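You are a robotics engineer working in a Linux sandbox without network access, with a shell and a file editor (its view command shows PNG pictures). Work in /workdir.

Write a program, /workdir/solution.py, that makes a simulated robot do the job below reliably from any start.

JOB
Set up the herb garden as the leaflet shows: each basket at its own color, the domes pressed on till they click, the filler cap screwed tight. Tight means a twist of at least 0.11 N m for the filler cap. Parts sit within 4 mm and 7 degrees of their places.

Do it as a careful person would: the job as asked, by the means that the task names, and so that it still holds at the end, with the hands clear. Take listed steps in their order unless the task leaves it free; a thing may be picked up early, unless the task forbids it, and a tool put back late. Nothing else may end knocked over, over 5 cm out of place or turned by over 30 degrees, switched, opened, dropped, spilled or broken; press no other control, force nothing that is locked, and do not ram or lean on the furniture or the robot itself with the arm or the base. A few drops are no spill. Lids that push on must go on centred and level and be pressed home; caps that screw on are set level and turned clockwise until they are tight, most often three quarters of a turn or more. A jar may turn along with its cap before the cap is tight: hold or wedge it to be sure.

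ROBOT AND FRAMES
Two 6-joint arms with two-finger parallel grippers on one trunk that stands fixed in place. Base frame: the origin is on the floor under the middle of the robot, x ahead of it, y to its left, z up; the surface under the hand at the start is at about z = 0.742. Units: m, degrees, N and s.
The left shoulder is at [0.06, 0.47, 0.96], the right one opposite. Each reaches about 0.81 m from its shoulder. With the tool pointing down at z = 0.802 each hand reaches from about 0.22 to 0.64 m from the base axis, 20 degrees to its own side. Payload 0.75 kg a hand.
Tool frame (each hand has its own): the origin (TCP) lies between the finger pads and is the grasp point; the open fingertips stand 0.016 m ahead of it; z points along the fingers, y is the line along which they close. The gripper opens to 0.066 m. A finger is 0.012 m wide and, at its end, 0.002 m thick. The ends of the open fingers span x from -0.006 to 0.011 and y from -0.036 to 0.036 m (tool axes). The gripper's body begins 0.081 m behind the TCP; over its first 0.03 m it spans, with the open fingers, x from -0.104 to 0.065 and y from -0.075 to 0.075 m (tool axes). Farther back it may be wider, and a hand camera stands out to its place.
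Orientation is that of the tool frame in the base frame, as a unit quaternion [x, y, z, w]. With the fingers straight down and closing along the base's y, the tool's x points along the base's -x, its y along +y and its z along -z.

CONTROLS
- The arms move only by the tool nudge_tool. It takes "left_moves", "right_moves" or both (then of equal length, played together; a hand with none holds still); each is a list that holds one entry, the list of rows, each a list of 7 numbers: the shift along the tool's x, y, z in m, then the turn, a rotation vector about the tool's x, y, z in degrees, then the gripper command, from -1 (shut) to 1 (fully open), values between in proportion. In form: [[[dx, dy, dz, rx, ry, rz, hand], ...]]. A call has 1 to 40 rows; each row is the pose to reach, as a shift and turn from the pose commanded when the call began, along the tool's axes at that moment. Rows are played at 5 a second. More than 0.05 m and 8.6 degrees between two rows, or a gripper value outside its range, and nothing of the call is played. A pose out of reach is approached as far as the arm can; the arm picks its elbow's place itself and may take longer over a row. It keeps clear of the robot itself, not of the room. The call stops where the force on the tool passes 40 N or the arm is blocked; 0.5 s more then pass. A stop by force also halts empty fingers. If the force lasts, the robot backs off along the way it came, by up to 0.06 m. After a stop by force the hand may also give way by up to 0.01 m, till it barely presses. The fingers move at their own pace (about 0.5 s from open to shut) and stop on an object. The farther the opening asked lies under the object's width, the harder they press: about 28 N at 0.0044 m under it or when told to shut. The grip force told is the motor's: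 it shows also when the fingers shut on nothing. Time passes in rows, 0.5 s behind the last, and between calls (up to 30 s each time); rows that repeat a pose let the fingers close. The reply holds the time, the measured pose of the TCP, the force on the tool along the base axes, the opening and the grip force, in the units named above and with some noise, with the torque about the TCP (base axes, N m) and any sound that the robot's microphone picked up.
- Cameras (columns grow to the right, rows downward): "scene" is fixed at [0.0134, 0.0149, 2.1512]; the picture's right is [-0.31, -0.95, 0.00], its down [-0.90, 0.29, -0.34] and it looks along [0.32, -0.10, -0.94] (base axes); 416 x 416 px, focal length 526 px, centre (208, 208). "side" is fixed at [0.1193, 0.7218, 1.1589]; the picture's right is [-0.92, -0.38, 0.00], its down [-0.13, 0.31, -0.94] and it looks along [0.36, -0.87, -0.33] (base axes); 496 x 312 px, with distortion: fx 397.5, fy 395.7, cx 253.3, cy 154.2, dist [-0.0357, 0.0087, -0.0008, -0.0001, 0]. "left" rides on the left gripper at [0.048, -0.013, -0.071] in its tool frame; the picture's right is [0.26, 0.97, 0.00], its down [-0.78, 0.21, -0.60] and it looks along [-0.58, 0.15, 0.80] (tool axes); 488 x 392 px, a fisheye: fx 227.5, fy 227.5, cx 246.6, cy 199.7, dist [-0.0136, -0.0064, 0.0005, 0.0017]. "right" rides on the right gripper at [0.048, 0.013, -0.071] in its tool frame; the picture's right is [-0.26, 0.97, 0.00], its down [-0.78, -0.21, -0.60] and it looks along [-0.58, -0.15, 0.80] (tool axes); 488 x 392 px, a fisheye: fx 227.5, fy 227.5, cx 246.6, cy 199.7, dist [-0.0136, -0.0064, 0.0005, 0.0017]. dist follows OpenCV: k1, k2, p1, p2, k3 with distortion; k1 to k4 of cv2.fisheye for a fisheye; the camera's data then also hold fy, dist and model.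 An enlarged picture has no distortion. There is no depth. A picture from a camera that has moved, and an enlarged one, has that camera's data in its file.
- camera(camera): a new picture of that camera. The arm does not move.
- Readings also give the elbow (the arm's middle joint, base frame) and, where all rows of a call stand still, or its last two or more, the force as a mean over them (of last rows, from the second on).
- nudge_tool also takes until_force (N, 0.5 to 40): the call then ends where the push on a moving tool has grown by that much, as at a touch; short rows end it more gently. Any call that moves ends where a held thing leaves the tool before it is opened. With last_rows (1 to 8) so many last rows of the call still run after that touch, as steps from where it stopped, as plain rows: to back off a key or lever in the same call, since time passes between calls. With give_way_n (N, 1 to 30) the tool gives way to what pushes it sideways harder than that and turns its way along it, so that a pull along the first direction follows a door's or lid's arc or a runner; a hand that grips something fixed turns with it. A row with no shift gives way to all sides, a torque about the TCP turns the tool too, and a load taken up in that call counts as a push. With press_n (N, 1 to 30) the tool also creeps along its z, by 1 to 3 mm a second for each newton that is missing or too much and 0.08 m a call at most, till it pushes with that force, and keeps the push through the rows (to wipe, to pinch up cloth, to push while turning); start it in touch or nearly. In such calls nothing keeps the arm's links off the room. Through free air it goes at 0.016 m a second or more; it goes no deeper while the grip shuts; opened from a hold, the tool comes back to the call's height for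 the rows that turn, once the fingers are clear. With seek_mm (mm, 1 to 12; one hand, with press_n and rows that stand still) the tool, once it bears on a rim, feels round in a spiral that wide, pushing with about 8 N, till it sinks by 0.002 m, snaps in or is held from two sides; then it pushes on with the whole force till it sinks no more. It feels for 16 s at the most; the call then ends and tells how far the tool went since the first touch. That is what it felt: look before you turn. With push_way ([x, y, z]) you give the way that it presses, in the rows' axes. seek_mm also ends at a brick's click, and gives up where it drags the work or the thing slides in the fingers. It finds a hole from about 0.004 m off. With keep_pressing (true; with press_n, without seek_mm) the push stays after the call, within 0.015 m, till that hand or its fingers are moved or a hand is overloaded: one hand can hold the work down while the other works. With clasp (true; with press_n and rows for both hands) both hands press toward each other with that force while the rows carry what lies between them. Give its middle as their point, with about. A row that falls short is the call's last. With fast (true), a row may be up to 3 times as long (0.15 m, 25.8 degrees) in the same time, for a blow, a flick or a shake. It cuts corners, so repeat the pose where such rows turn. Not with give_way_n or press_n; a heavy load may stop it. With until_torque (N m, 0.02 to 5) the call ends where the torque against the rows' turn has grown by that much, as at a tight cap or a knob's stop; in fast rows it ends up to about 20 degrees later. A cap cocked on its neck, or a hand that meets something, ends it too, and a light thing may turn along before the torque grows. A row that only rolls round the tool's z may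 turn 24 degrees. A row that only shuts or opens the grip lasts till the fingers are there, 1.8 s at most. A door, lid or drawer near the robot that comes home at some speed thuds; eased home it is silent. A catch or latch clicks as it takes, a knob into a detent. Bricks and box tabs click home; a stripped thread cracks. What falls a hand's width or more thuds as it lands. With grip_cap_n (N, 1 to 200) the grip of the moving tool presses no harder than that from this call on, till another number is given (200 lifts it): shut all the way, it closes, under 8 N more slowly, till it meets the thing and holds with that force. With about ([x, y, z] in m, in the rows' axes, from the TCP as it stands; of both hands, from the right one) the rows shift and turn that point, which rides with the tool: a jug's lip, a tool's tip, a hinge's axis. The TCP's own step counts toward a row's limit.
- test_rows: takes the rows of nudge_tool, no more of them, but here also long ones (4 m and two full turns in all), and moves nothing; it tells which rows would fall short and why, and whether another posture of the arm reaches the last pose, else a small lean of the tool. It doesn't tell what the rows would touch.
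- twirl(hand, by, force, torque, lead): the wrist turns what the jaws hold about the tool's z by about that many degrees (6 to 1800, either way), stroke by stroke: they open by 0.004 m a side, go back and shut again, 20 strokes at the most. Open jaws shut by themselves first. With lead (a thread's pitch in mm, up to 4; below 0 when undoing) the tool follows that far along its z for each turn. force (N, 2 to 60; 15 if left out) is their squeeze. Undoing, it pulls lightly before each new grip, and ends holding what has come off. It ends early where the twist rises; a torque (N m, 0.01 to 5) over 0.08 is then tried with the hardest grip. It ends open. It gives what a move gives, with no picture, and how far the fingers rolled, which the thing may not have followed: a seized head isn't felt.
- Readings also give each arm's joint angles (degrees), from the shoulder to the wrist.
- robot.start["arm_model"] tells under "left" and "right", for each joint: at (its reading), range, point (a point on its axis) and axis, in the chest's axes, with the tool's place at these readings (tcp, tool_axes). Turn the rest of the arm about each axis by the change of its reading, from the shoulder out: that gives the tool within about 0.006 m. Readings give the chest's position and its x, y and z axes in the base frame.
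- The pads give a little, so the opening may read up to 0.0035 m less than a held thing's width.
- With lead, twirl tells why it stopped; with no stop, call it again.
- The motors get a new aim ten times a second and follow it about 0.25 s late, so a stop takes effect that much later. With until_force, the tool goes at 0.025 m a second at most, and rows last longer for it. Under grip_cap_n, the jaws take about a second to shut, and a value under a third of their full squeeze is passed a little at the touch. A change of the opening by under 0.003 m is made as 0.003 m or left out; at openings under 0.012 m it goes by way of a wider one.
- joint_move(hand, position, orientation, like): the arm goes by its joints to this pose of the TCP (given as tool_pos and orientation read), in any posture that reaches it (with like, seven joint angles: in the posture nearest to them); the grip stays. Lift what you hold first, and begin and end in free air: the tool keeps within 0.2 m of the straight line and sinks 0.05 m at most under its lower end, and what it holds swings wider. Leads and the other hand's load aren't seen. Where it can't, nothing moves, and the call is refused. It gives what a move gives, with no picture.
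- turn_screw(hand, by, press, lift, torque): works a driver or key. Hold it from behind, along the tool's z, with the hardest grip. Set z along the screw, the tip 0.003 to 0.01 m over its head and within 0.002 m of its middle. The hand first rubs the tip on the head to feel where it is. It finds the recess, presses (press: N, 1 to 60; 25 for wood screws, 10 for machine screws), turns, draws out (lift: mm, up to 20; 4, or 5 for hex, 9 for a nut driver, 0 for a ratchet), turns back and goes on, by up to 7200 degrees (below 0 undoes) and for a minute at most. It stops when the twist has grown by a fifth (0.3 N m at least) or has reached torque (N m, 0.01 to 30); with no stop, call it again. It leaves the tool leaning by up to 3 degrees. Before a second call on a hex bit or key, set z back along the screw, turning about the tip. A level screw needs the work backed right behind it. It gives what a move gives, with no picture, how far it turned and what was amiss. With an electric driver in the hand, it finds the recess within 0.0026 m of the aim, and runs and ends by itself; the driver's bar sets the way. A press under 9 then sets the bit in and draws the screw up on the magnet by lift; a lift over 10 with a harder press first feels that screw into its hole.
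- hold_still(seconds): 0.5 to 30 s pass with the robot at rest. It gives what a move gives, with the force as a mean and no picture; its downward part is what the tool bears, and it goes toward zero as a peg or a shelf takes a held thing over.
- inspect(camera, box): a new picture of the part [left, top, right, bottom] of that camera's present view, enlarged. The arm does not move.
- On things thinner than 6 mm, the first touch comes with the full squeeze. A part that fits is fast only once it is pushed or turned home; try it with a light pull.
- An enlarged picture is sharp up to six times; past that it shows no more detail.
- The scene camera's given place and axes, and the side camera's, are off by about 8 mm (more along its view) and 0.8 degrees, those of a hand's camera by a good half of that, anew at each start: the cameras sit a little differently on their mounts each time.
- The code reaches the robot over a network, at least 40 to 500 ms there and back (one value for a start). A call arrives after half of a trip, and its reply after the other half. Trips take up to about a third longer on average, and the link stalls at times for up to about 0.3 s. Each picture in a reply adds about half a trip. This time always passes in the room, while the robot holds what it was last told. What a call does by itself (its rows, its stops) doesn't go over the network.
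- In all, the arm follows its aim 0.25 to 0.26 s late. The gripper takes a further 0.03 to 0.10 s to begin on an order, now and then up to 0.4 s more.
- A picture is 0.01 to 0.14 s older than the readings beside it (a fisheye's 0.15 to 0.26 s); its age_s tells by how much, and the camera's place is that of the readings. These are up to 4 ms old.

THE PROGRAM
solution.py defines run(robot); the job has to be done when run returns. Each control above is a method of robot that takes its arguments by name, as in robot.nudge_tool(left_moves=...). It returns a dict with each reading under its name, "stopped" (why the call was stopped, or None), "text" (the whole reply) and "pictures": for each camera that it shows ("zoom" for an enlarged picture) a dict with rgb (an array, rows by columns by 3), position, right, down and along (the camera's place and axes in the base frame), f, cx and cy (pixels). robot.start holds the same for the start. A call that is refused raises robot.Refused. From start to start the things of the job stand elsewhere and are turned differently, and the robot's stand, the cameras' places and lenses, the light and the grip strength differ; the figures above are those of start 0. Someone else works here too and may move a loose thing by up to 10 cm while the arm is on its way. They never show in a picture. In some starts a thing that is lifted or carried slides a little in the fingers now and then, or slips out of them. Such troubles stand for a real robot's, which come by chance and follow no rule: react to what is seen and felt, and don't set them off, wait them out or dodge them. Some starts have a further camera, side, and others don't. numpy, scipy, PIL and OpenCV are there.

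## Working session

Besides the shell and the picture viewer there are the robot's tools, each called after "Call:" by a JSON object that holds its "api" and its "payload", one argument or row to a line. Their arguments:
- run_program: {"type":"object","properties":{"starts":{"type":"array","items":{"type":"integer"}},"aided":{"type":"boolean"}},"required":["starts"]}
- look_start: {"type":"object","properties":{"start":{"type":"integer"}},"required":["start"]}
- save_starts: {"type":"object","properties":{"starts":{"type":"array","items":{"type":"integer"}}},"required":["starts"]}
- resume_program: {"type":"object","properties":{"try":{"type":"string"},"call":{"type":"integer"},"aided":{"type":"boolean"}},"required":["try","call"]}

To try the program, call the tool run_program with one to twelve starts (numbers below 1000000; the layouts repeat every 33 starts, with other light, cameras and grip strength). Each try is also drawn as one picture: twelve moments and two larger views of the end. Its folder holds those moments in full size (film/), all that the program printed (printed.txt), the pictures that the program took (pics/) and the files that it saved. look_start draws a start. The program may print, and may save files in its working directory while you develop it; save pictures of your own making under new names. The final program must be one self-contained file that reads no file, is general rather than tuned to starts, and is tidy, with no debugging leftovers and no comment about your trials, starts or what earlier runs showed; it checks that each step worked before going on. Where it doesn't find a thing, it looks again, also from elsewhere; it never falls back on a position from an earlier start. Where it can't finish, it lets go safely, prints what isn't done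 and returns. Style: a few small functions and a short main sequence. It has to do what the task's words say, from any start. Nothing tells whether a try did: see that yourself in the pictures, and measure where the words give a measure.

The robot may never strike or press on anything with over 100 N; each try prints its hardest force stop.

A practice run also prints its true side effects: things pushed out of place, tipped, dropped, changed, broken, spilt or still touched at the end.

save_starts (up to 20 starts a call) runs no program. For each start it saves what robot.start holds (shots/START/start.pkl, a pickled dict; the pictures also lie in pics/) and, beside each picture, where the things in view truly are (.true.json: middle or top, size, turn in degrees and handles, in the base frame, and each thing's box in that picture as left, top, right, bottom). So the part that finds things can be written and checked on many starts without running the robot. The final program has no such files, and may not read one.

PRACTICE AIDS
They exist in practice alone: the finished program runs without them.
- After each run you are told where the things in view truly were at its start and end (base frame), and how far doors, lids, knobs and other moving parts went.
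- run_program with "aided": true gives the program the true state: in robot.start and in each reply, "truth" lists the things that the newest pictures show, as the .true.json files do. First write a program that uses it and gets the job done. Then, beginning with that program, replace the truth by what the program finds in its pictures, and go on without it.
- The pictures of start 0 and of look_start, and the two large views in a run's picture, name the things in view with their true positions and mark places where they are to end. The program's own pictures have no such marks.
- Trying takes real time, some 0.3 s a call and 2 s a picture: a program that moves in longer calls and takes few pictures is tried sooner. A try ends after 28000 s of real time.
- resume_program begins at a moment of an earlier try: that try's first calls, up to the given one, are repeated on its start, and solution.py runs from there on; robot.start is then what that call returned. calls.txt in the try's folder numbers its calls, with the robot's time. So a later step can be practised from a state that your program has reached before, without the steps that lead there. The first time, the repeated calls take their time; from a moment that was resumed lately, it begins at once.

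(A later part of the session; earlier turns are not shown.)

```bash
cd /workdir && cat src/e_parts.py src/i_arm.py
```

```text
# ---------------------------------------------------------------- the kit (mm; z up from each part's foot)

RIM, FLOOR, CRADLE, SOCKET, SOCKET_FLOOR = 67, 6, (-70, 24), (0, 67.5), 30
LIP, DECK_TOP, NECK, NECK_TOP = 6.5, 10.7, (100, 33), 19.7
HOLES = [(57 * k, -12) for k in range(-2, 3)]
FLANGE, LAMP_SOCKET = 36, (0, 46)


def tank_shape():
    s = Shape(box(-150, 150, -55, -51, 0, 65.4), box(-150, 150, 51, 55, 0, 65.4), box(-150, -146, -55, 55, 0, 65.4),
              box(146, 150, -55, 55, 0, 65.4), box(-150, 150, -55, 55, 0, FLOOR), box(-15.5, 15.5, 55, 80, 0, 65.7))
    s.frame(-150, 150, -55, 55, 65.4, (30, 14), gap=6)
    s.frame(-146.2, 146.2, -51.2, 51.2, 65.4, (10, 4), 1, gap=6)
    s.frame(-150, 150, -55, 55, 0.2, (20, 8), gap=6)
    s.frame(-11.4, 11.4, 59.2, 75.9, 65.7, (7, 6), 1, gap=1)
    s.line((-15, 80, 65.7), (15, 80, 65.7), 6, Y)
    x, y = CRADLE
    for e in (-1, 1):
        s.line((e * 15.5, 57, 65.7), (e * 15.5, 80, 65.7), 5, e * X)
        s.line((e * 15.5, 80, 5), (e * 15.5, 80, 65), 5, e * X)
        s.line((x + e * 24, y - 17, 13.8), (x + e * 24, y + 17, 13.8), 4, e * X)
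        for f in (-1, 1):
            s.line((x + e * 14, y + f * 19, 13.8), (x + e * 22, y + f * 19, 13.8), 2, f * Y)
    return s


def deck_shape():
    s = Shape(box(-150, 150, -55, 55, LIP, DECK_TOP), cone(12, DECK_TOP, 12, NECK_TOP, *NECK),
              box(-145, 145, -50, 50, 0, LIP))
    s.frame(-150, 150, -55, 55, DECK_TOP, (30, 12), 1, gap=2)
    s.frame(-150, 150, -55, 55, LIP, (30, 12), 1, gap=2)
    for x, y in HOLES:
        s.circle(15.5, DECK_TOP, 16, x, y)
        s.frame(x - 22.1, x + 22.1, -52, -36.7, DECK_TOP + 0.2, (6, 3), -1, gap=1)
    s.circle(12, NECK_TOP, 12, *NECK)
    s.circle(9, NECK_TOP, 12, *NECK, step=1)
    s.block(-29.8, 29.8, 22, 34, 7, 30.8, 2.5, (4, 1, 1))
    return s


def basket_shape():
    s = Shape(cone(12.4, 0, 14.7, FLANGE), cone(21, FLANGE, 21, 39), cone(15.5, 39, 15.5, 50))
    for r, z, count in ((15.5, 50, 24), (13.4, 50, 24), (21, FLANGE, 32), (21, 39, 32), (12.4, 0.2, 24)):
        s.circle(r, z, count)
    s.side((0, 0, 0), 12.4, (0, 0, FLANGE), 14.7, 8)
    s.side((0, 0, 39), 15.5, (0, 0, 50), 15.5, 3)
    return s


def sponge_shape():
    s = Shape(cone(9.1, 0, 11.9, 34), cone(11.9, 34, 11.8, 56))
    s.circle(11.8, 56, 24)
    s.circle(9.1, 0.1, 24)
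    s.circle(3, 56.1, 6, step=1)
    s.side((0, 0, 0), 9.1, (0, 0, 34), 11.9, 10)
    s.side((0, 0, 34), 11.9, (0, 0, 56), 11.8, 7)
    return s


def dome_shape():
    s = Shape(cone(19.1, 0, 18.95, 21), cone(18.95, 21, 15.8, 28.3), cone(15.8, 28.3, 8.4, 31.5))
    s.circle(19.1, 0.1, 48)
    s.side((0, 0, 0), 19.1, (0, 0, 21), 18.95, 8)
    s.shoulder(8.3, 21.3, 10.5, 40)
    s.circle(16, 28.8, 40, step=-2)
    return s


def pump_shape():
    s = Shape(cone(5, 34, 5, 46))
    s.block(-19.9, 19.9, -14.9, 14.9, 0, 33.8, 2.5, (10, 8, 8))
    s.circle(5, 46, 14)
    s.circle(3.2, 46, 10, step=1)
    return s


def cap_shape():
    s = Shape(cone(16.5, 0, 16.2, 15.3), cone(16.2, 15.3, 4, 17))
    s.circle(16.5, 0.2, 40)
    s.circle(16.2, 15.3, 32)
    s.side((0, 0, 0), 16.5, (0, 0, 14), 16.5, 5)
    return s


def post_shape():
    s = Shape()
    s.block(-10.75, 10.75, -7.9, 7.9, -79.9, 79.9, 0.3, (8, 6, 24))
    return s


def lamp_shape():
    s = Shape()
    s.block(-109.9, 109.9, -58.4, -8.2, 0.3, 18, 4, (30, 10, 2))
    s.block(-15.3, 15.3, -9, 36, 0.2, 17.9, 0.6, (0, 10, 0))
    s.block(-15.3, 15.3, 33.8, 58.4, 0, 30.6, 0.3, (8, 6, 6))
    for x in np.linspace(50, 90, 7):
        for e in (-1, 1):
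            s.frame(e * x - 1, e * x + 1, -47.3, -19.3, 18.2, (1, 2), 1)
    return s


def leaflet_shape():
    s = Shape(Solid([(x, y, z) for x in (-210, 210) for y, z in ((0, 0), (0, 4), (150.5, 265), (150.5, 0))]))
    s.line((-210, 0, 3), (210, 0, 3), 30, -Y)
    s.line((-210, 150.5, 265), (210, 150.5, 265), 30, Y)
    for e in (-1, 1):
        s.line((e * 210, 0, 4), (e * 210, 150.5, 265), 20, e * X)
    return s


TIP, OPEN, SPARE = np.array([4.2, 0, 15]) * MM, 66 * MM, 10 * MM


@cache
def finger_shape(width):
    """Both fingers in the tool's frame, at an opening in mm."""
    s = Shape()
    for e in (-1, 1):
        def at(x, y, z):
            return np.array([x, e * (y + width / 2), z])
        tip = [at(x, y, 16.3) for x in (-0.6, 8.9) for y in (0, 1.7)]
        root = [at(x, y, z) for x, z in ((19.3, -38), (-26, -53), (19, -53)) for y in (6.3, 26.7)]
        bulge = [at(x, y, z) for x, z in ((19, -38), (27.5, -48), (27, -55), (-26, -53), (20, -82), (-20, -82))
                 for y in (7, 27)]
        s.solids += [Solid(tip + root), Solid(bulge)]
        s.line(at(8, 0, 16.5), at(0.3, -0.2, 16.1), 8, Z, 1)
        s.line(at(-0.6, -0.2, 16), at(-25.1, 6.6, -51), 24, -X, 1)
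        s.line(at(8.7, 1.66, 16.54), at(16.6, 20.5, -24.1), 20, e * Y, 1)
        s.line(at(11, 1.17, 5.7), at(19.3, 5.9, -37.6), 6, X)
        s.line(at(2.3, 1.9, -2), at(-16.8, 7.1, -55), 8, X)
    return s


@cache
def gripper_shape(width):
    """Fingers, rail, camera, side block and wrist."""
    return Shape(*finger_shape(width).solids, box(-25, 25, -75, 75, -105, -81), box(38, 65, -25, 25, -90, -67),
                 box(-104, -50, -24, 24, -150, -97), box(-34, 34, -40, 40, -220, -105))


def gripper_dots(width):
    return gripper_shape(round(min(width, OPEN) / MM)).dots


def turns(count):
    return [pose(turn=Z * 2 * np.pi * k / count) for k in range(count)]


@dataclass(eq=False)
class Grip:
    """A way to hold a part: the tool's pose in the part's frame."""
    T: np.ndarray
    width: float
    cost: float


def grips(point, width, headings=(0,), tilts=range(-40, 51, 10), cost=0):
    """Grips with the fingertips at a point, in mm. Tilted fingers reach a little past it."""
    return [Grip(pose(np.array(point) * MM, Z * heading * DEG) @ pose(4 * MM * np.sin(tilt * DEG) * X, Y * (180 - tilt) * DEG)
                 @ pose(-TIP), width * MM, cost) for heading in headings for tilt in tilts]


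class Kind:
    """What is known of a sort of part: alike are the turns that leave it the same; its weight and the squeeze
    that it bears are in N. Its feet are the points that go into its seat, by depth and with so much play, in mm.
    On its way in, its leading edge dips by lean degrees, along x and y; a part that goes over its seat dips the other
    edge. rests are the turns in degrees with which it can lie on the table, the usual one first. Soft parts give in a grip."""

    def __init__(self, shape, alike, ways=(), weight=0, squeeze=28, soft=False, depth=0, play=1, feet=(0 * X,),
                 lean=(0, 0), rests=(0 * X,)):
        self.shape, self.alike, self.round = shape, np.array(alike), len(alike) > 4
        self.weight, self.squeeze, self.soft, self.lean = weight, squeeze, soft, np.r_[lean, 0] * DEG
        self.depth, self.play, self.feet = depth * MM, play * MM, np.array(feet) * MM
        self.grips = [grip for grip in ways if shape.distance(apply(grip.T, gripper_dots(grip.width + SPARE))).min() > MM]
        self.rests = [self.lying(turn * DEG) for turn in rests]
        self.middle = (shape.corners().max(0) + shape.corners().min(0)) / 2

    def lying(self, turn):
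        """The part's pose on the table after this turn."""
        return pose(-Z * apply(pose(turn=turn), self.shape.corners())[:, 2].min(), turn)


ROUND, FAR = turns(24), range(20, 61, 5)
LEAFLET, TANK = Kind(leaflet_shape(), turns(1)), Kind(tank_shape(), turns(1))
PUMP = Kind(pump_shape(), turns(2), grips((0, 0, 24), 40, (90,)) + grips((0, 0, 24), 30)
            + grips((0, 0, 38), 10, range(0, 180, 30), (0, 10, 20), 3)
            + grips((0, 0, 41), 10, range(0, 180, 30), FAR, 4), weight=0.6, depth=8,
            feet=((-20, 0, 0), (20, 0, 0)), lean=(4, 5), rests=(0 * X, 90 * X, 90 * Y))
DECK = Kind(deck_shape(), turns(1), grips((0, 28, 19), 12, (0, 180)), weight=2.2, depth=LIP, play=0.9,
            feet=((-145, 0, 0), (145, 0, 0), (0, -50, 0), (0, 50, 0)), lean=(0.7, 2.5))
CAP = Kind(cap_shape(), ROUND, grips((0, 0, 8), 33), squeeze=18, depth=3, rests=(0 * X, 90 * X))
BASKET = Kind(basket_shape(), ROUND, grips((0, 0, 45), 31) + grips((0, 0, 46), 31, tilts=FAR, cost=2),
              squeeze=15, depth=FLANGE, play=2, rests=(0 * X, 76.6 * X))
SPONGE = Kind(sponge_shape(), ROUND, grips((0, 0, 47), 23.6) + grips((-2, 0, 51), 23.6, tilts=FAR, cost=3),
              squeeze=6, soft=True, depth=47, play=2.5, rests=(0 * X, 86 * X))
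DOME = Kind(dome_shape(), ROUND, grips((0, 0, 14), 38) + grips((-1, 0, 17), 38, tilts=FAR, cost=3),
            squeeze=8, soft=True, depth=11, play=1.2, lean=(-10, -10), rests=(0 * X, 90 * X))
POST = Kind(post_shape(), [T @ U for T in turns(2) for U in (pose(), pose(turn=X * np.pi))],
            grips((0, 0, 20), 22, (90,), range(-130, -29, 10)) + grips((0, 0, 20), 16, (0,), range(-130, -29, 10), 1),
            weight=0.6, depth=36, play=0.7, feet=((-11, 0, -80), (11, 0, -80)), lean=(7, 9), rests=(90 * X, 90 * Y))
LAMP = Kind(lamp_shape(), turns(1), grips((0, 5, 8), 30.6, (90, -90)) + grips((0, 16, 8), 30.6, (90, -90), cost=1)
            + grips((0, 3, 12), 30.6, (90,), FAR, 3) + grips((0, 7, 14), 30.6, (90,), FAR, 4)
            + grips((30, -33.3, 8), 50, (0, 180), cost=3) + grips((-30, -33.3, 8), 50, (0, 180), cost=3),
            weight=1.5, depth=26, play=0.7, feet=((-11, 46, 0), (11, 46, 0)), lean=(-6, -8))


# ---------------------------------------------------------------- moving an arm

PLAY, SPAN, FULL_SPAN = spread(0.35, 0.1), 0.588, 0.603
STIFFNESS = np.array([150, 265, 227, 80, 80, 30])
# A joint rests behind its command by so many degrees: in any case, for each N m of weight,
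# for the way that it last turned, and for that way and each N m. The spreads of these follow.
LAG = np.radians([(0, 0, 0.17, 0), (-0.16, -0.12, 0.2, 0.085), (0, -0.09, 0.42, 0), (0, -0.5, 0.15, 0),
                  (0, -0.24, 0.2, 0), (0, 0, 0.2, 0)])
LAG_SPREAD = np.radians([(0.03, 0, 0.06, 0), (0.1, 0.02, 0.1, 0.02), (0.1, 0.02, 0.12, 0), (0.05, 0.1, 0.06, 0),
                         (0.05, 0.1, 0.06, 0), (0.05, 0, 0.06, 0)])


class Arm:
    def __init__(self, link, name, belief):
        self.link, self.name, self.side = link, name, 1 if name == 'left' else -1
        self.foot = pose((0.06, 0.47 * self.side, 0.96))
        self.home = pose((0.21, 0.58 * self.side, 1.08), Z * 0.6 * self.side) @ pose(turn=Y * np.pi)
        self.shoulder = Frame(belief, None, self.foot, spread(1, (0.1, 0.1, 0)))
        self.joints = Joints(belief, self.shoulder)
        self.tool = Frame(belief, self.joints, pose(), PLAY)
        self.command, self.opening, self.squeeze, self.load, self.hold, self.gaze = None, OPEN, 200, None, None, None
        self.read(link.start)
        self.mount = inv(self.foot @ chain(self.joints.read)[6]) @ View(link.start['pictures'][name], None).given
        self.camera = Camera(link, name, belief, self.tool, self.mount, spread((3, 3.5, 7), 0.25))
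        self.lag, self.lag_cov = LAG.T.flatten(), np.diag(LAG_SPREAD.T.flatten() ** 2)

    def read(self, reply):
        turn = Rotation.from_quat(reply[self.name + '_orientation']).as_matrix()
        self.note(pose(reply[self.name + '_tool_pos'], turn))
        self.width, self.angles = reply[self.name + '_grip_width'], reply[self.name + '_joint angles']
        self.push, self.torque = reply[self.name + '_wrist_force'][2], -turn[:, 2] @ reply[self.name + '_torque']

    def note(self, T):
        """Takes in the tool's pose as the motors tell it."""
        q = joints_for(inv(self.foot) @ T)
        keep = np.exp(-np.linalg.norm(q - self.joints.read) ** 2 / 0.5)
        self.tool.put(self.joints, moved(pose(), keep * twist(self.tool.local)), PLAY, keep)
        self.joints.read = q
        self.joints.shift(0)

    @property
    def holding(self):
        return self.load is not None and self.width > 6 * MM

    def holds(self):
        """The grip as it is now, which is preferred, and as it was meant."""
        return [Grip(inv(self.load.local), self.hold.width, -10), self.hold]

    def shoot(self):
        view = self.camera.shoot()
        self.note(view.given @ inv(self.mount))
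        self.camera.fingers = finger_shape(round(self.width / MM))
        return view

    def aim(self, T):
        """The joint readings at which the tool truly is at the pose T."""
        return joints_for(inv(self.shoulder.T @ self.joints.origin) @ T @ inv(self.tool.local)) - self.joints.zero

    def reached(self, q):
        return self.shoulder.T @ self.joints.origin @ chain(q + self.joints.zero)[6] @ self.tool.local

    def lifted(self, T, height, span):
        """The pose T lifted, and drawn in till the wrist is within the span from the shoulder."""
        wrist = apply(raised(T, height), -HAND * Z) - self.shoulder.T[:3, 3] - self.joints.origin[:3, 3]
        excess = np.hypot(*wrist[:2]) - np.sqrt(max(span ** 2 - wrist[2] ** 2, 0.01))
        return pose(np.r_[-unit(wrist[:2]) * max(excess, 0), height]) @ T

    def ascent(self, T, height, span=SPAN, plumb=0):
        """Joint readings along the way up from the pose T, as far as the arm can go. An outstretched arm draws in,
        but not before the height plumb."""
        poses = [self.lifted(T, h, np.clip(FULL_SPAN - (h - plumb) / 3, SPAN, FULL_SPAN))
                 for h in np.linspace(0, height, int(height / 0.015) + 2)]
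        path = self.aim(np.array(poses + [self.lifted(T, height, span)] * (span < SPAN)))
        if not within_limits(path[0]):
            raise Trouble('it is out of reach')
        return path[np.logical_and.accumulate(within_limits(path))]

    def above(self, T, height):
        return self.reached(self.ascent(T, height)[-1])

    def reset(self):
        """Makes the commanded pose known, which all rows are reckoned from."""
        T = self.foot @ chain(self.ascent(self.tool.T, 0.015)[-1])[6]
        self.read(self.link.call('joint_move', hand=self.name, position=T[:3, 3].tolist(), like=list(self.angles),
                                 orientation=Rotation.from_matrix(T[:3, :3]).as_quat().tolist()))
        self.command = joints_for(inv(self.foot) @ T)

    def play(self, commands):
        """Sends joint commands as rows."""
        self.gaze = None
        for first in range(0, len(commands), 40):
            start, batch = inv(chain(self.command)[6]), commands[first:first + 40]
            rows = [[*twist(start @ chain(q)[6]) / (1, 1, 1, DEG, DEG, DEG), 2 * self.opening / OPEN - 1] for q in batch]
            reply = self.link.call('nudge_tool', grip_cap_n=self.squeeze, **{self.name + '_moves': [np.array(rows).tolist()]})
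            self.read(reply)
            self.command = self.joints.read if reply['stopped'] else batch[-1]
            if reply['stopped']:
                raise Trouble(reply['stopped'])

    def follow(self, path, pace, push=None):
        """Moves along joint readings, leading each joint by its lag. A move that may touch something
        is given a push: the force in N with which it bears down."""
        if not within_limits(path).all():
            raise Trouble('it is out of reach')
        commands, last = [self.command], self.joints.read
        lift = (self.load.kind.weight if self.load else 0) - (push or 0)
        for q in path:
            frames, way = chain(q), np.tanh((q - last) * len(path) / (0.05 * DEG))
            load = weight(frames)
            terms = np.hstack([np.diag(term) for term in (np.ones(6), load, way, way * np.abs(load))])
            lead = terms @ self.lag + lift * jacobian(frames)[2] / STIFFNESS
            commands += [last + lead, q + lead]
            last = q
        self.play(timed(np.array(commands), pace))
        if push is None:
            self.learn(terms, np.abs(way) > 0.7, last - self.joints.read, np.linalg.norm(last - commands[0]))

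    def learn(self, terms, driven, miss, stride):
        """Improves the lags from where a move through free air has ended."""
        back = np.linalg.pinv(jacobian(chain(self.joints.read)), 0.01)
        scatter = back @ spread((0.6, 0.6, 1), 0.12) @ back.T + (0.06 * DEG) ** 2 * np.eye(6)
        self.lag_cov[:6, :6] += min(0.05 + stride, 0.6) * scatter
        H = terms[driven]
        gain = self.lag_cov @ H.T @ np.linalg.inv(H @ self.lag_cov @ H.T + scatter[driven][:, driven])
        self.lag += gain @ np.clip(miss[driven], -DEG, DEG)
        self.lag_cov -= gain @ H @ self.lag_cov

    def line(self, goal, push=None):
        step = twist(inv(self.tool.T) @ goal)
        count = int(max(np.linalg.norm(step[:3]) / 0.012, np.linalg.norm(step[3:]) / 0.1)) + 1
        self.follow(self.aim(np.array([moved(self.tool.T, step * (k + 1) / count) for k in range(count)])), 0.5, push)

    def rise(self, height, plumb=0):
        path = self.ascent(self.tool.T, plumb + height, plumb=plumb)
        self.follow(path[len(path) > 1:], 0.5, push=0)

    def grip(self, opening, squeeze=200):
        self.opening, self.squeeze = min(opening, OPEN), squeeze
        self.play([self.command] * 3)


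def timed(path, pace):
    """Rows along a path of joint commands that start and end gently and keep to the limits of a row."""
    poses = [chain(q)[6] for q in path]
    steps = np.array([twist(inv(a) @ b) for a, b in zip(poses, poses[1:])])
    lengths = np.max([np.linalg.norm(steps[:, :3], axis=1) / 0.042, np.linalg.norm(steps[:, 3:], axis=1) / (8 * DEG),
                      np.abs(np.diff(path, axis=0)).max(1) / (12 * DEG)], 0)
    count = int(lengths.sum() / pace) + 3
    speeds = np.minimum(np.minimum(np.arange(count) + 1, count - np.arange(count)) / 3, 1)
    marks = np.r_[np.cumsum(speeds) / speeds.sum(), 1] * lengths.sum()
    return np.column_stack([np.interp(marks, np.r_[0, np.cumsum(lengths)], joint) for joint in path.T])
```

```bash
cd /workdir && cat src/k_plan.py src/m_handle.py src/n_finish.py
```

```text
# ---------------------------------------------------------------- choosing grips and ways

def strain(arm, tools):
    """How awkward these tool poses are for the arm; infinite where it cannot work there."""
    waist, shoulder, elbow, forearm, wrist, roll = np.moveaxis(arm.aim(tools), -1, 0) / DEG
    able = ((np.abs(waist) < 120) & (shoulder < 69.7) & (elbow > 25) & (elbow < 165) & (np.abs(forearm) < 140)
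            & (wrist > 18) & (wrist < 120) & (np.abs(roll) < 163))
    cost = ((np.maximum(60 - elbow, 0) / 12) ** 2 + (np.maximum(40 - wrist, 0) / 15) ** 2
            + (np.maximum(shoulder - 63, 0) / 3) ** 2 + (forearm / 100) ** 2 + (roll / 200) ** 2)
    return np.where(able, cost, np.inf)


def hold_costs(bench, tools, rise):
    """Cost for each arm of working at these tool poses and of rising from them."""
    tilt = np.arccos(np.clip(-tools[..., 2, 2], -1, 1)) / DEG
    sight = np.arccos(np.clip(-tools[..., 2, :3] @ (-0.58, 0, 0.8), -1, 1)) / DEG
    cost = 6 * np.tanh((tilt / 50) ** 2) + (np.maximum(sight - 65, 0) / 12) ** 2
    return np.array([cost + (strain(arm, tools) + strain(arm, raised(tools, rise))) / 2 for arm in bench.arms])


def options(bench, part, T, rise, grips=None, obstacles=()):
    """Tool poses, by grip and turn, for the part at the pose T, and their costs for each arm."""
    grips = grips or part.kind.grips
    tools = T @ part.kind.alike @ np.array([grip.T for grip in grips])[:, None]
    costs, things = hold_costs(bench, tools, rise), bench.things(part) + list(obstacles)
    for i, grip in enumerate(grips):
        able = np.isfinite(costs[:, i]).any(0)
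        if able.any():
            room = bench.hand_room(tools[i, able], grip.width + SPARE, things)
            costs[:, i, able] += np.where(room > -4 * MM, 4 * np.exp(-room.clip(-4 * MM) / (3 * MM)), np.inf)
            costs[:, i] += grip.cost + part.tried.count(grip)
    return tools, costs


def cheapest(costs):
    return np.unravel_index(costs.argmin(), costs.shape)


def stopovers(bench, part):
    """Poses where the part could be put down for a new grip: on the table, the deck also on the tank's rim."""
    inside = cv2.erode(bench.top * ~bench.clutter, np.ones((21, 21)))
    poses = [T @ part.kind.rests[0] for T in turns(1 if part.kind.round else 16)]
    places = np.array([pose((x, y, 0)) for x in np.arange(0.24, 0.62, 0.025) for y in np.arange(-0.5, 0.45, 0.025)])
    poses = (places[:, None] @ poses).reshape(-1, 4, 4)
    poses = list(bench.table.T @ poses[covers(inside, spread_out(poses, 0.8 * part.kind.shape.dots[::7])).all(1)])
    if part is bench.deck:
        poses += [bench.tank.T @ pose((x * MM, 0, RIM * MM), turn * DEG * Z)
                  for x in range(-105, 106, 15) for turn in (-30, -15, 0, 15, 30) if abs(x) > 15]
    return np.array(poses)


def overhang(part):
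    """How far a part has to be drawn out from under the robot's base plate before it can be lifted."""
    return max(BASE_PLATE.corners()[:, 0].max() + 0.012 - apply(part.T, part.kind.shape.corners())[:, 0].min(), 0)


def plan(bench, part, goal):
    """Arm, grip and the tool's pose on the part for taking it, and a stopover if that grip cannot bring it to its goal."""
    tools, taking = options(bench, part, part.T, 0.03)
    taking = np.maximum(taking, hold_costs(bench, pose(overhang(part) * X) @ tools, 0.03))
    leaving = options(bench, part, goal, part.kind.depth + 0.01)[1].min(2)
    costs, stop = taking + leaving[..., None], None
    if costs.min() > 9:
        poses = stopovers(bench, part)
        holds = part.kind.alike[::3 if part.kind.round else 1] @ np.array([grip.T for grip in part.kind.grips])[:, None]
        between = np.array([hold_costs(bench, poses[:, None] @ hold, 0.03).min(2) for hold in holds]).transpose(2, 1, 0)
        rough = (taking.min(2) + between).min((1, 2)) + (between + leaving).min((1, 2))
        free = (poses[i] for i in np.argsort(rough) if rough[i] + 5 < costs.min() and has_room(bench, part, poses[i]))
        for T in islice(free, 12 if part.kind.round else 60):
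            between = options(bench, part, T, 0.03)[1].min(2)
            total = taking + between[..., None] + (between + leaving).min() + 5
            if total.min() < costs.min():
                costs, stop = total, T
    if np.isinf(costs.min()):
        part.missed.append(part.T)
        raise Trouble('no grip reaches both the part and its place')
    arm, grip, turn = cheapest(costs)
    return bench.arms[arm], part.kind.grips[grip], inv(part.T) @ tools[grip, turn], stop


def free_place(bench, arm):
    """A pose on the table at which the arm can put down what it holds."""
    part, index = arm.load, bench.arms.index(arm)
    poses = stopovers(bench, part)
    costs = hold_costs(bench, poses[:, None] @ part.kind.alike @ arm.hold.T, 0.03)[index].min(1)
    for T in poses[np.argsort(costs)[:np.isfinite(costs).sum()]]:
        if has_room(bench, part, T) and np.isfinite(options(bench, part, T, 0.03, arm.holds())[1][index].min()):
            return T
    raise Trouble('there is no place to put it down')


def has_room(bench, part, T):
    shape, things = part.kind.shape, bench.things(part) + [(BASE_PLATE, pose(-0.05 * Z))]
    if T[2, 3] > bench.table.T[2, 3] + 0.05:
        return True
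    return all(min(other.distance(apply(inv(U) @ T, shape.dots)).min(), shape.distance(apply(inv(T) @ U, other.dots)).min())
               > 0.012 for other, U in things)


def way_room(bench, arm, path):
    tools, things = np.array([arm.reached(q) for q in path]), bench.things(arm.load)
    room = bench.hand_room(tools, max(arm.width, arm.opening), things)
    if arm.load:
        room = np.minimum(room, bench.room(spread_out(tools @ arm.load.local, arm.load.kind.shape.dots), things).min(1))
    return room


def travel(bench, arm, goal):
    """Takes the tool through free air to a pose: up, across and down."""
    start, best = arm.tool.T, (np.inf, None)
    for height, span in product((0, 0.03, 0.06, 0.1, 0.15, 0.2), (0.588, 0.5, 0.42)):
        up, down = [arm.ascent(T, max(start[2, 3], goal[2, 3]) + height - T[2, 3], span) for T in (start, goal)]
        across = np.linspace(up[-1], down[-1], int(np.abs(up[-1] - down[-1]).max() / (4 * DEG)) + 2)
        path = np.vstack([up, across, down[::-1]])
        path = path[1:][np.abs(np.diff(path, axis=0)).max(1) > 1e-6]
        if len(path) == 0:
            return
        room, places = way_room(bench, arm, np.vstack([up[0], path])), np.array([arm.reached(q) for q in path])
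        ends = [gap + 0.3 * np.linalg.norm((places - T)[:, :2, 3], axis=1) - MM
                for gap, T in ((min(room[0], 0), start), (room[-1], goal))]
        lack = (np.minimum(np.min(ends, 0), 0.022) - room[1:]).max()
        best = min(best, (lack, path), key=itemgetter(0))
        if lack < 0:
            break
    if best[0] > 0.015:
        raise Trouble('there is no free way')
    arm.follow(best[1], 1)


def parked(arm):
    return np.linalg.norm((arm.tool.T - arm.home)[:3, 3]) < 0.03


def call_up(bench, arm):
    """Clears the way for this arm."""
    for other in bench.arms:
        if other is not arm and not parked(other):
            travel(bench, other, other.home)


# ---------------------------------------------------------------- taking and placing

class Seat:
    """Where a part belongs: a place on a holder, give or take some mm. The part is let go so far above it,
    and maybe fastened."""

    def __init__(self, holder, place, within=3.5, above=0, fasten=None):
        self.holder, self.local, self.fasten = holder, pose(np.array(place) * MM), fasten
        self.within, self.above = within * MM, above * MM

    @property
    def T(self):
        return self.holder.T @ self.local

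    def holds(self, part):
        T = max(inv(self.T) @ part.T @ part.kind.alike, key=np.trace)
        gap = apply(T, part.kind.middle) - part.kind.middle
        angle = np.linalg.norm(rotvec(T)[:2 if part.kind.round else 3])
        return (part.parent is self.holder and max(np.hypot(*gap[:2]), angle * 33 * MM) < self.within
                and gap[2] < self.within - MM + min(self.above, 2 * MM))

    def settle(self, part):
        """Takes it that the part lies level in its seat, within its play."""
        sideways = part.kind.play / MM / 1.5
        info = np.linalg.inv(spread((sideways, sideways, 0.5), (0.2, 0.2, 1e3 if part.kind.round else 2)))
        step = twist(max(inv(part.T) @ self.T @ part.kind.alike, key=np.trace))
        part.belief.update(part.slope_in(self.holder), info, info @ step)


def misfit(part, T):
    """How far the part's feet are beside and above their places at the pose T."""
    gaps = apply(part.T, part.kind.feet) - apply(T, part.kind.feet)
    return np.hypot(*gaps.T[:2]).max(), gaps[:, 2].max()


def reach_for(bench, arm, part, hold, width):
    """Brings the open fingers to both sides of a part."""
    def miss():
        return np.abs(apply(inv(arm.tool.T) @ part.T @ hold, TIP) - TIP).max()
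    call_up(bench, arm)
    arm.opening = min(width + 3 * SPARE, OPEN)
    travel(bench, arm, arm.above(part.T @ hold, 0.05))
    if not look(bench, arm, part):
        part.missed.append(part.T)
        raise Trouble('it is not where it was')
    arm.opening = min(width + SPARE, OPEN)
    arm.line(raised(part.T @ hold, 0.025))
    for allowed in (1.8, 1.8, 2.5, 3.5):
        arm.line(part.T @ hold, push=0)
        if not look(bench, arm, part) or miss() > 11 * MM:
            break
        if miss() < allowed * MM:
            return
    raise Trouble('it is not between the fingers')


def take(bench, arm, part, grip, hold):
    part.slide(1.5, 1)
    part.tried.append(grip)
    reach_for(bench, arm, part, hold, grip.width)
    arm.grip(0, part.kind.squeeze)
    if abs(arm.width - grip.width) > 7 * MM:
        raise Trouble('the fingers did not close on it')
    arm.load, arm.hold = part, grip
    part.attach(arm.tool, 1.5, 3)
    if overhang(part):
        arm.line(pose((overhang(part), 0, 4 * MM)) @ arm.tool.T, push=0)
    arm.rise(0.04)
    watch(bench, arm)


def watch(bench, arm):
    """Looks at the garden and at the part in the hand, which may have slid; returns what is seen."""
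    if not arm.holding:
        raise Trouble('it slipped out of the hand')
    arm.load.loosen(arm.load.jolt() / 50)
    bench.tank.slide(0.3, 0.1)
    seen, helper = look(bench, arm, arm.load, *garden(bench)), bench.other(arm)
    if helper.gaze:
        seen += seen_in(bench, helper.camera.zoom(*helper.gaze), garden(bench) + [arm.load])
    return set(seen)


def can_hold(bench, arm, poses, spare=0):
    """Whether the hand can have its load at these poses, however that has turned in the fingers, with so many
    degrees and mm to spare."""
    part, tools = arm.load, poses @ inv(arm.load.local)
    turn = min(np.linalg.norm(rotvec(T)) for T in part.local @ part.kind.alike @ arm.hold.T)
    return (turn < 35 * DEG and within_limits(arm.aim(tools), spare * DEG).all()
            and bench.hand_room(tools, arm.width, bench.things(part)).min() > (spare - 6) * MM)


def lower(bench, arm, poses, push=None):
    """Takes the held part through these poses and tells how far it ends from the last one."""
    if not can_hold(bench, arm, poses):
        raise Trouble('it has shifted too far in the fingers')
    for T in poses @ inv(arm.load.local):
        arm.line(T, push)
    if arm.load not in watch(bench, arm) and arm.load not in watch(bench, arm):
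        raise Trouble('it does not show in the hand')
    return misfit(arm.load, poses[-1])


def bring(bench, arm, seat):
    """Carries the part over its seat, turned the way that suits the arm best."""
    part = arm.load
    costs = options(bench, part, seat.T, part.kind.depth + 0.01, [arm.hold])[1][bench.arms.index(arm), 0]
    nominal = inv(part.kind.alike[costs.argmin()] @ arm.hold.T)
    part.attach(arm.tool, 1, 1.5, arm.tool.T @ max(part.local @ part.kind.alike, key=lambda T: (T * nominal).sum()))
    travel(bench, arm, arm.above(seat.T @ inv(part.local), part.kind.depth + 0.025))
    if not watch(bench, arm) > {part} or part.kind.play < MM:
        call_helper(bench, arm, seat)
        if not watch(bench, arm) > {part}:
            raise Trouble('it or its place does not show')


def call_helper(bench, arm, seat):
    kind, helper = arm.load.kind, bench.other(arm)
    if not helper.gaze:
        look_on(bench, helper, apply(seat.T, kind.feet.mean(0) + (kind.depth + 0.01) * Z), 0.1)


def swoop(kind, way):
    """Poses from the seat by which a part comes in, leaning, along a way: its low edge catches and guides it."""
    foot, tilt = kind.feet.mean(0), cross(Z, way * kind.lean)
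    marks = ((-2.5, 8, 1), (-2.5, 1.2, 1), (3, 0, 1), (3, -3, 0.5)) if tilt.any() else ((0, 4, 0),)
    return np.array([pose(foot + along * MM * way + max(kind.depth + height * MM, -MM) * Z, share * tilt) @ pose(-foot)
                     for along, height, share in marks + ((0, -6, 0),)])


def ways_in(bench, arm, seat):
    """The swoops that the arm can make, the easy ones first, and the way straight down, over and over."""
    kind = arm.load.kind
    out = unit(apply(inv(seat.T), arm.foot[:3, 3]) * (-1, -1, 0))
    swoops = [swoop(kind, apply(T, out if kind.round else -np.sign(out))) for T in turns(4)]
    swoops.sort(key=lambda poses: np.floor(strain(arm, seat.T @ poses @ inv(arm.load.local)).max() / 3))
    while True:
        yield from (poses for poses in swoops if can_hold(bench, arm, seat.T @ poses, 2))
        yield swoop(kind, 0 * X)


def enter(bench, arm, seat):
    """Lines the part up just over its seat and tries whether it goes in: from each side, in the end also round about."""
    kind = arm.load.kind
    for k, poses in zip(range(14), ways_in(bench, arm, seat)):
        poses = pose(0.2 * kind.play * max(k - 4, 0) * rot(2.4 * k * Z) @ X) @ poses
        for _ in range(3):
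            if lower(bench, arm, seat.T @ poses[:1])[0] < kind.play:
                break
        if lower(bench, arm, seat.T @ poses[1:], 0)[1] < 2.7 * MM:
            return
        arm.rise(7 * MM)
        call_helper(bench, arm, seat)
    raise Trouble('it does not go in')


def sink(bench, arm, seat):
    """Lowers the part home, pushing harder where it sticks."""
    for push in (0, 1, 2, 3, 5, 8, 12, None):
        above = misfit(arm.load, seat.T)[1]
        if above < seat.above + 2 * MM:
            return
        if push is None:
            raise Trouble('it does not go down')
        lower(bench, arm, raised(seat.T, max(above - 25 * arm.load.kind.play, seat.above))[None], push)


def release(bench, arm, holder, fall=0):
    """Lets go, draws the hand back and tells whether the part is seen where it was put."""
    part, arm.load = arm.load, None
    part.attach(holder, (1.5, 1.5, 3), 3, raised(part.T, -fall))
    arm.grip(arm.width + SPARE)
    arm.rise(0.04)
    return part in look(bench, arm, *garden(bench), part)


def set_down(bench, arm, T):
    """Puts the held part on the table at the pose T."""
    part = arm.load
    tools, costs = options(bench, part, T, 0.03, arm.holds())
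    tool = tools[cheapest(costs[bench.arms.index(arm)])]
    travel(bench, arm, arm.above(tool, 0.03))
    watch(bench, arm)
    arm.line(raised(tool, apply(T, part.kind.middle)[2] - apply(tool @ part.local, part.kind.middle)[2] - MM), push=0)
    release(bench, arm, bench.table)


def move(bench, part, seat):
    """Brings a part to its seat, or first to another place on the table where one grip will not do."""
    arm, grip, hold, stopover = plan(bench, part, seat.T)
    take(bench, arm, part, grip, hold)
    if stopover is not None:
        return set_down(bench, arm, stopover)
    bring(bench, arm, seat)
    enter(bench, arm, seat)
    sink(bench, arm, seat)
    if not (release(bench, arm, seat.holder, seat.above) and seat.holds(part)):
        raise Trouble('it does not show in its place')


def hemmed_in(bench, part):
    """Whether a part will be much harder to reach once the garden before it has grown."""
    grown = [(Shape(box(-150, 150, -55, 55, 0, 100)), bench.tank.T)]
    now, later = (options(bench, part, part.T, 0.03, obstacles=things)[1].min() for things in ([], grown))
    return later > max(now + 3, 12)


def fetch(bench, part):
    """Moves a part to a free place on the table."""
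    tools, costs = options(bench, part, part.T, 0.03)
    a, g, k = cheapest(costs)
    take(bench, bench.arms[a], part, part.kind.grips[g], inv(part.T) @ tools[g, k])
    set_down(bench, bench.arms[a], free_place(bench, bench.arms[a]))
    return True


def free_hands(bench):
    """Puts down what the hands still hold and lifts them clear."""
    for arm in bench.arms:
        if arm.load and not arm.holding:
            arm.load.lose()
            arm.load = None
        if not arm.load and arm.opening == 0:
            arm.grip(arm.width + SPARE)
        if not parked(arm):
            arm.rise(0.03, plumb=arm.load.kind.depth if arm.load else 0)
            arm.reset()
        if arm.load:
            set_down(bench, arm, free_place(bench, arm))


def find_again(bench, part, seat=None):
    """Looks for a part in its seat and on the table."""
    if seat and part.parent is seat.holder and shows(bench, part):
        return
    part.lose()
    find_garden(bench)
    bench.find(bench.overview(), [part])
    if seat and not part.located:
        part.attach(seat.holder, (1.5, 1.5, 3), 3, seat.T)
        if not shows(bench, part):
            part.lose()
    sweep(bench, [part])


# ---------------------------------------------------------------- screwing and pressing

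PITCH, TIGHT, JOINT_DRAG = 3 * MM, 0.11, 0.075
PRODS = grips((0, 0, 33), 0, tilts=range(-30, 51, 10))


def best_stroke(bench, cap):
    """The arm and the holds on the cap, in clockwise order, of the longest easy stroke."""
    tools, costs = options(bench, cap, cap.T, 0.02)
    best = (0, None, None)
    for a, g, first in np.ndindex(costs.shape):
        order = (first - np.arange(15)) % len(ROUND)
        smooth = np.abs(np.diff(bench.arms[a].aim(tools[g, order]), axis=0)).max(1) < 35 * DEG
        count = np.cumprod((costs[a, g, order] < costs.min() + 5) & np.r_[True, smooth]).sum()
        count -= 1 - count % 2
        if count > 1:
            merit = (count - 1) / (3 + costs[a, g, order[:count]].mean())
            best = max(best, (merit, bench.arms[a], inv(cap.T) @ tools[g, order[:count]]), key=itemgetter(0))
    if not best[0]:
        raise Trouble('no arm can turn it')
    return best[1:]


def stroke(arm, cap, holds, squeeze):
    """Grips the cap, turns it piece by piece while bearing down, and goes back with open fingers. The stroke ends
    where two pieces running meet the twist of a tight cap; returns for each piece whether it did."""
    arm.grip(0, squeeze)
    firm = []
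    for k in range(2, len(holds), 2):
        arm.follow(arm.aim(raised(cap.T @ holds[k - 1:k + 1], -k * PITCH / len(ROUND))), 0.7, push=4)
        firm.append(arm.torque > JOINT_DRAG - TIGHT * arm.tool.T[2, 2])
        if sum(firm[-2:]) == 2:
            break
    arm.grip(arm.width + 2 * SPARE)
    arm.follow(arm.aim(cap.T @ holds[k::-1]), 1, push=0)
    return firm


def screw(bench, cap, seat):
    """Turns the cap, stroke by stroke, till it is down on the deck and withstands the twist."""
    arm, holds = best_stroke(bench, cap)
    reach_for(bench, arm, cap, holds[0], cap.kind.grips[0].width)
    firm = []
    while len(firm) < 2 * len(ROUND):
        firm += stroke(arm, cap, holds, cap.kind.squeeze if len(firm) < 1.2 * len(ROUND) else 28)
        bench.tank.slide(1.5, 0.7)
        cap.loosen(spread((0.3, 0.3, 1), 0.5))
        if cap not in look(bench, arm, *garden(bench)) or not seat.holds(cap):
            raise Trouble('it does not show on the neck')
        if sum(firm[-2:]) == 2 and cap.local[2, 3] < (DECK_TOP + 2) * MM:
            return arm.rise(0.04)
        arm.line(cap.T @ holds[0], push=0)
    raise Trouble('it does not get tight')


def press(bench, dome, seat):
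    """Presses on the dome's top with the shut fingers, harder and harder till it clicks."""
    if bench.link.clicks:
        return
    tools, costs = options(bench, dome, seat.T, 0.02, PRODS)
    a, g, k = cheapest(costs)
    arm, hold = bench.arms[a], inv(dome.T) @ tools[g, k]
    tips = apply(hold, gripper_dots(0))
    hold[:3, 3] += 32 * MM * Z - tips[tips[:, 2] < tips[:, 2].min() + 0.5 * MM].mean(0)
    dome.tried.append(PRODS[g])
    call_up(bench, arm)
    travel(bench, arm, arm.above(dome.T @ hold, 0.02))
    if dome not in look(bench, arm, *garden(bench)):
        raise Trouble('it does not show on the basket')
    arm.opening, push = 3 * MM, 6
    arm.line(raised(dome.T @ hold, 5 * MM))
    arm.line(dome.T @ hold, push=3)
    arm.line(pose((seat.T - dome.T)[:3, 3]) @ dome.T @ hold, push=push)
    while not bench.link.clicks and arm.push < 31 and push < 50:
        push += min(9, 34 - arm.push)
        arm.line(arm.tool.T, push=push)
    arm.rise(0.02)
    arm.opening = OPEN
    arm.rise(0.02)
    dome.loosen(spread((0.5, 0.5, 2), 2))
    look(bench, arm, *garden(bench))
    if not bench.link.clicks:
        raise Trouble('it did not click')
```

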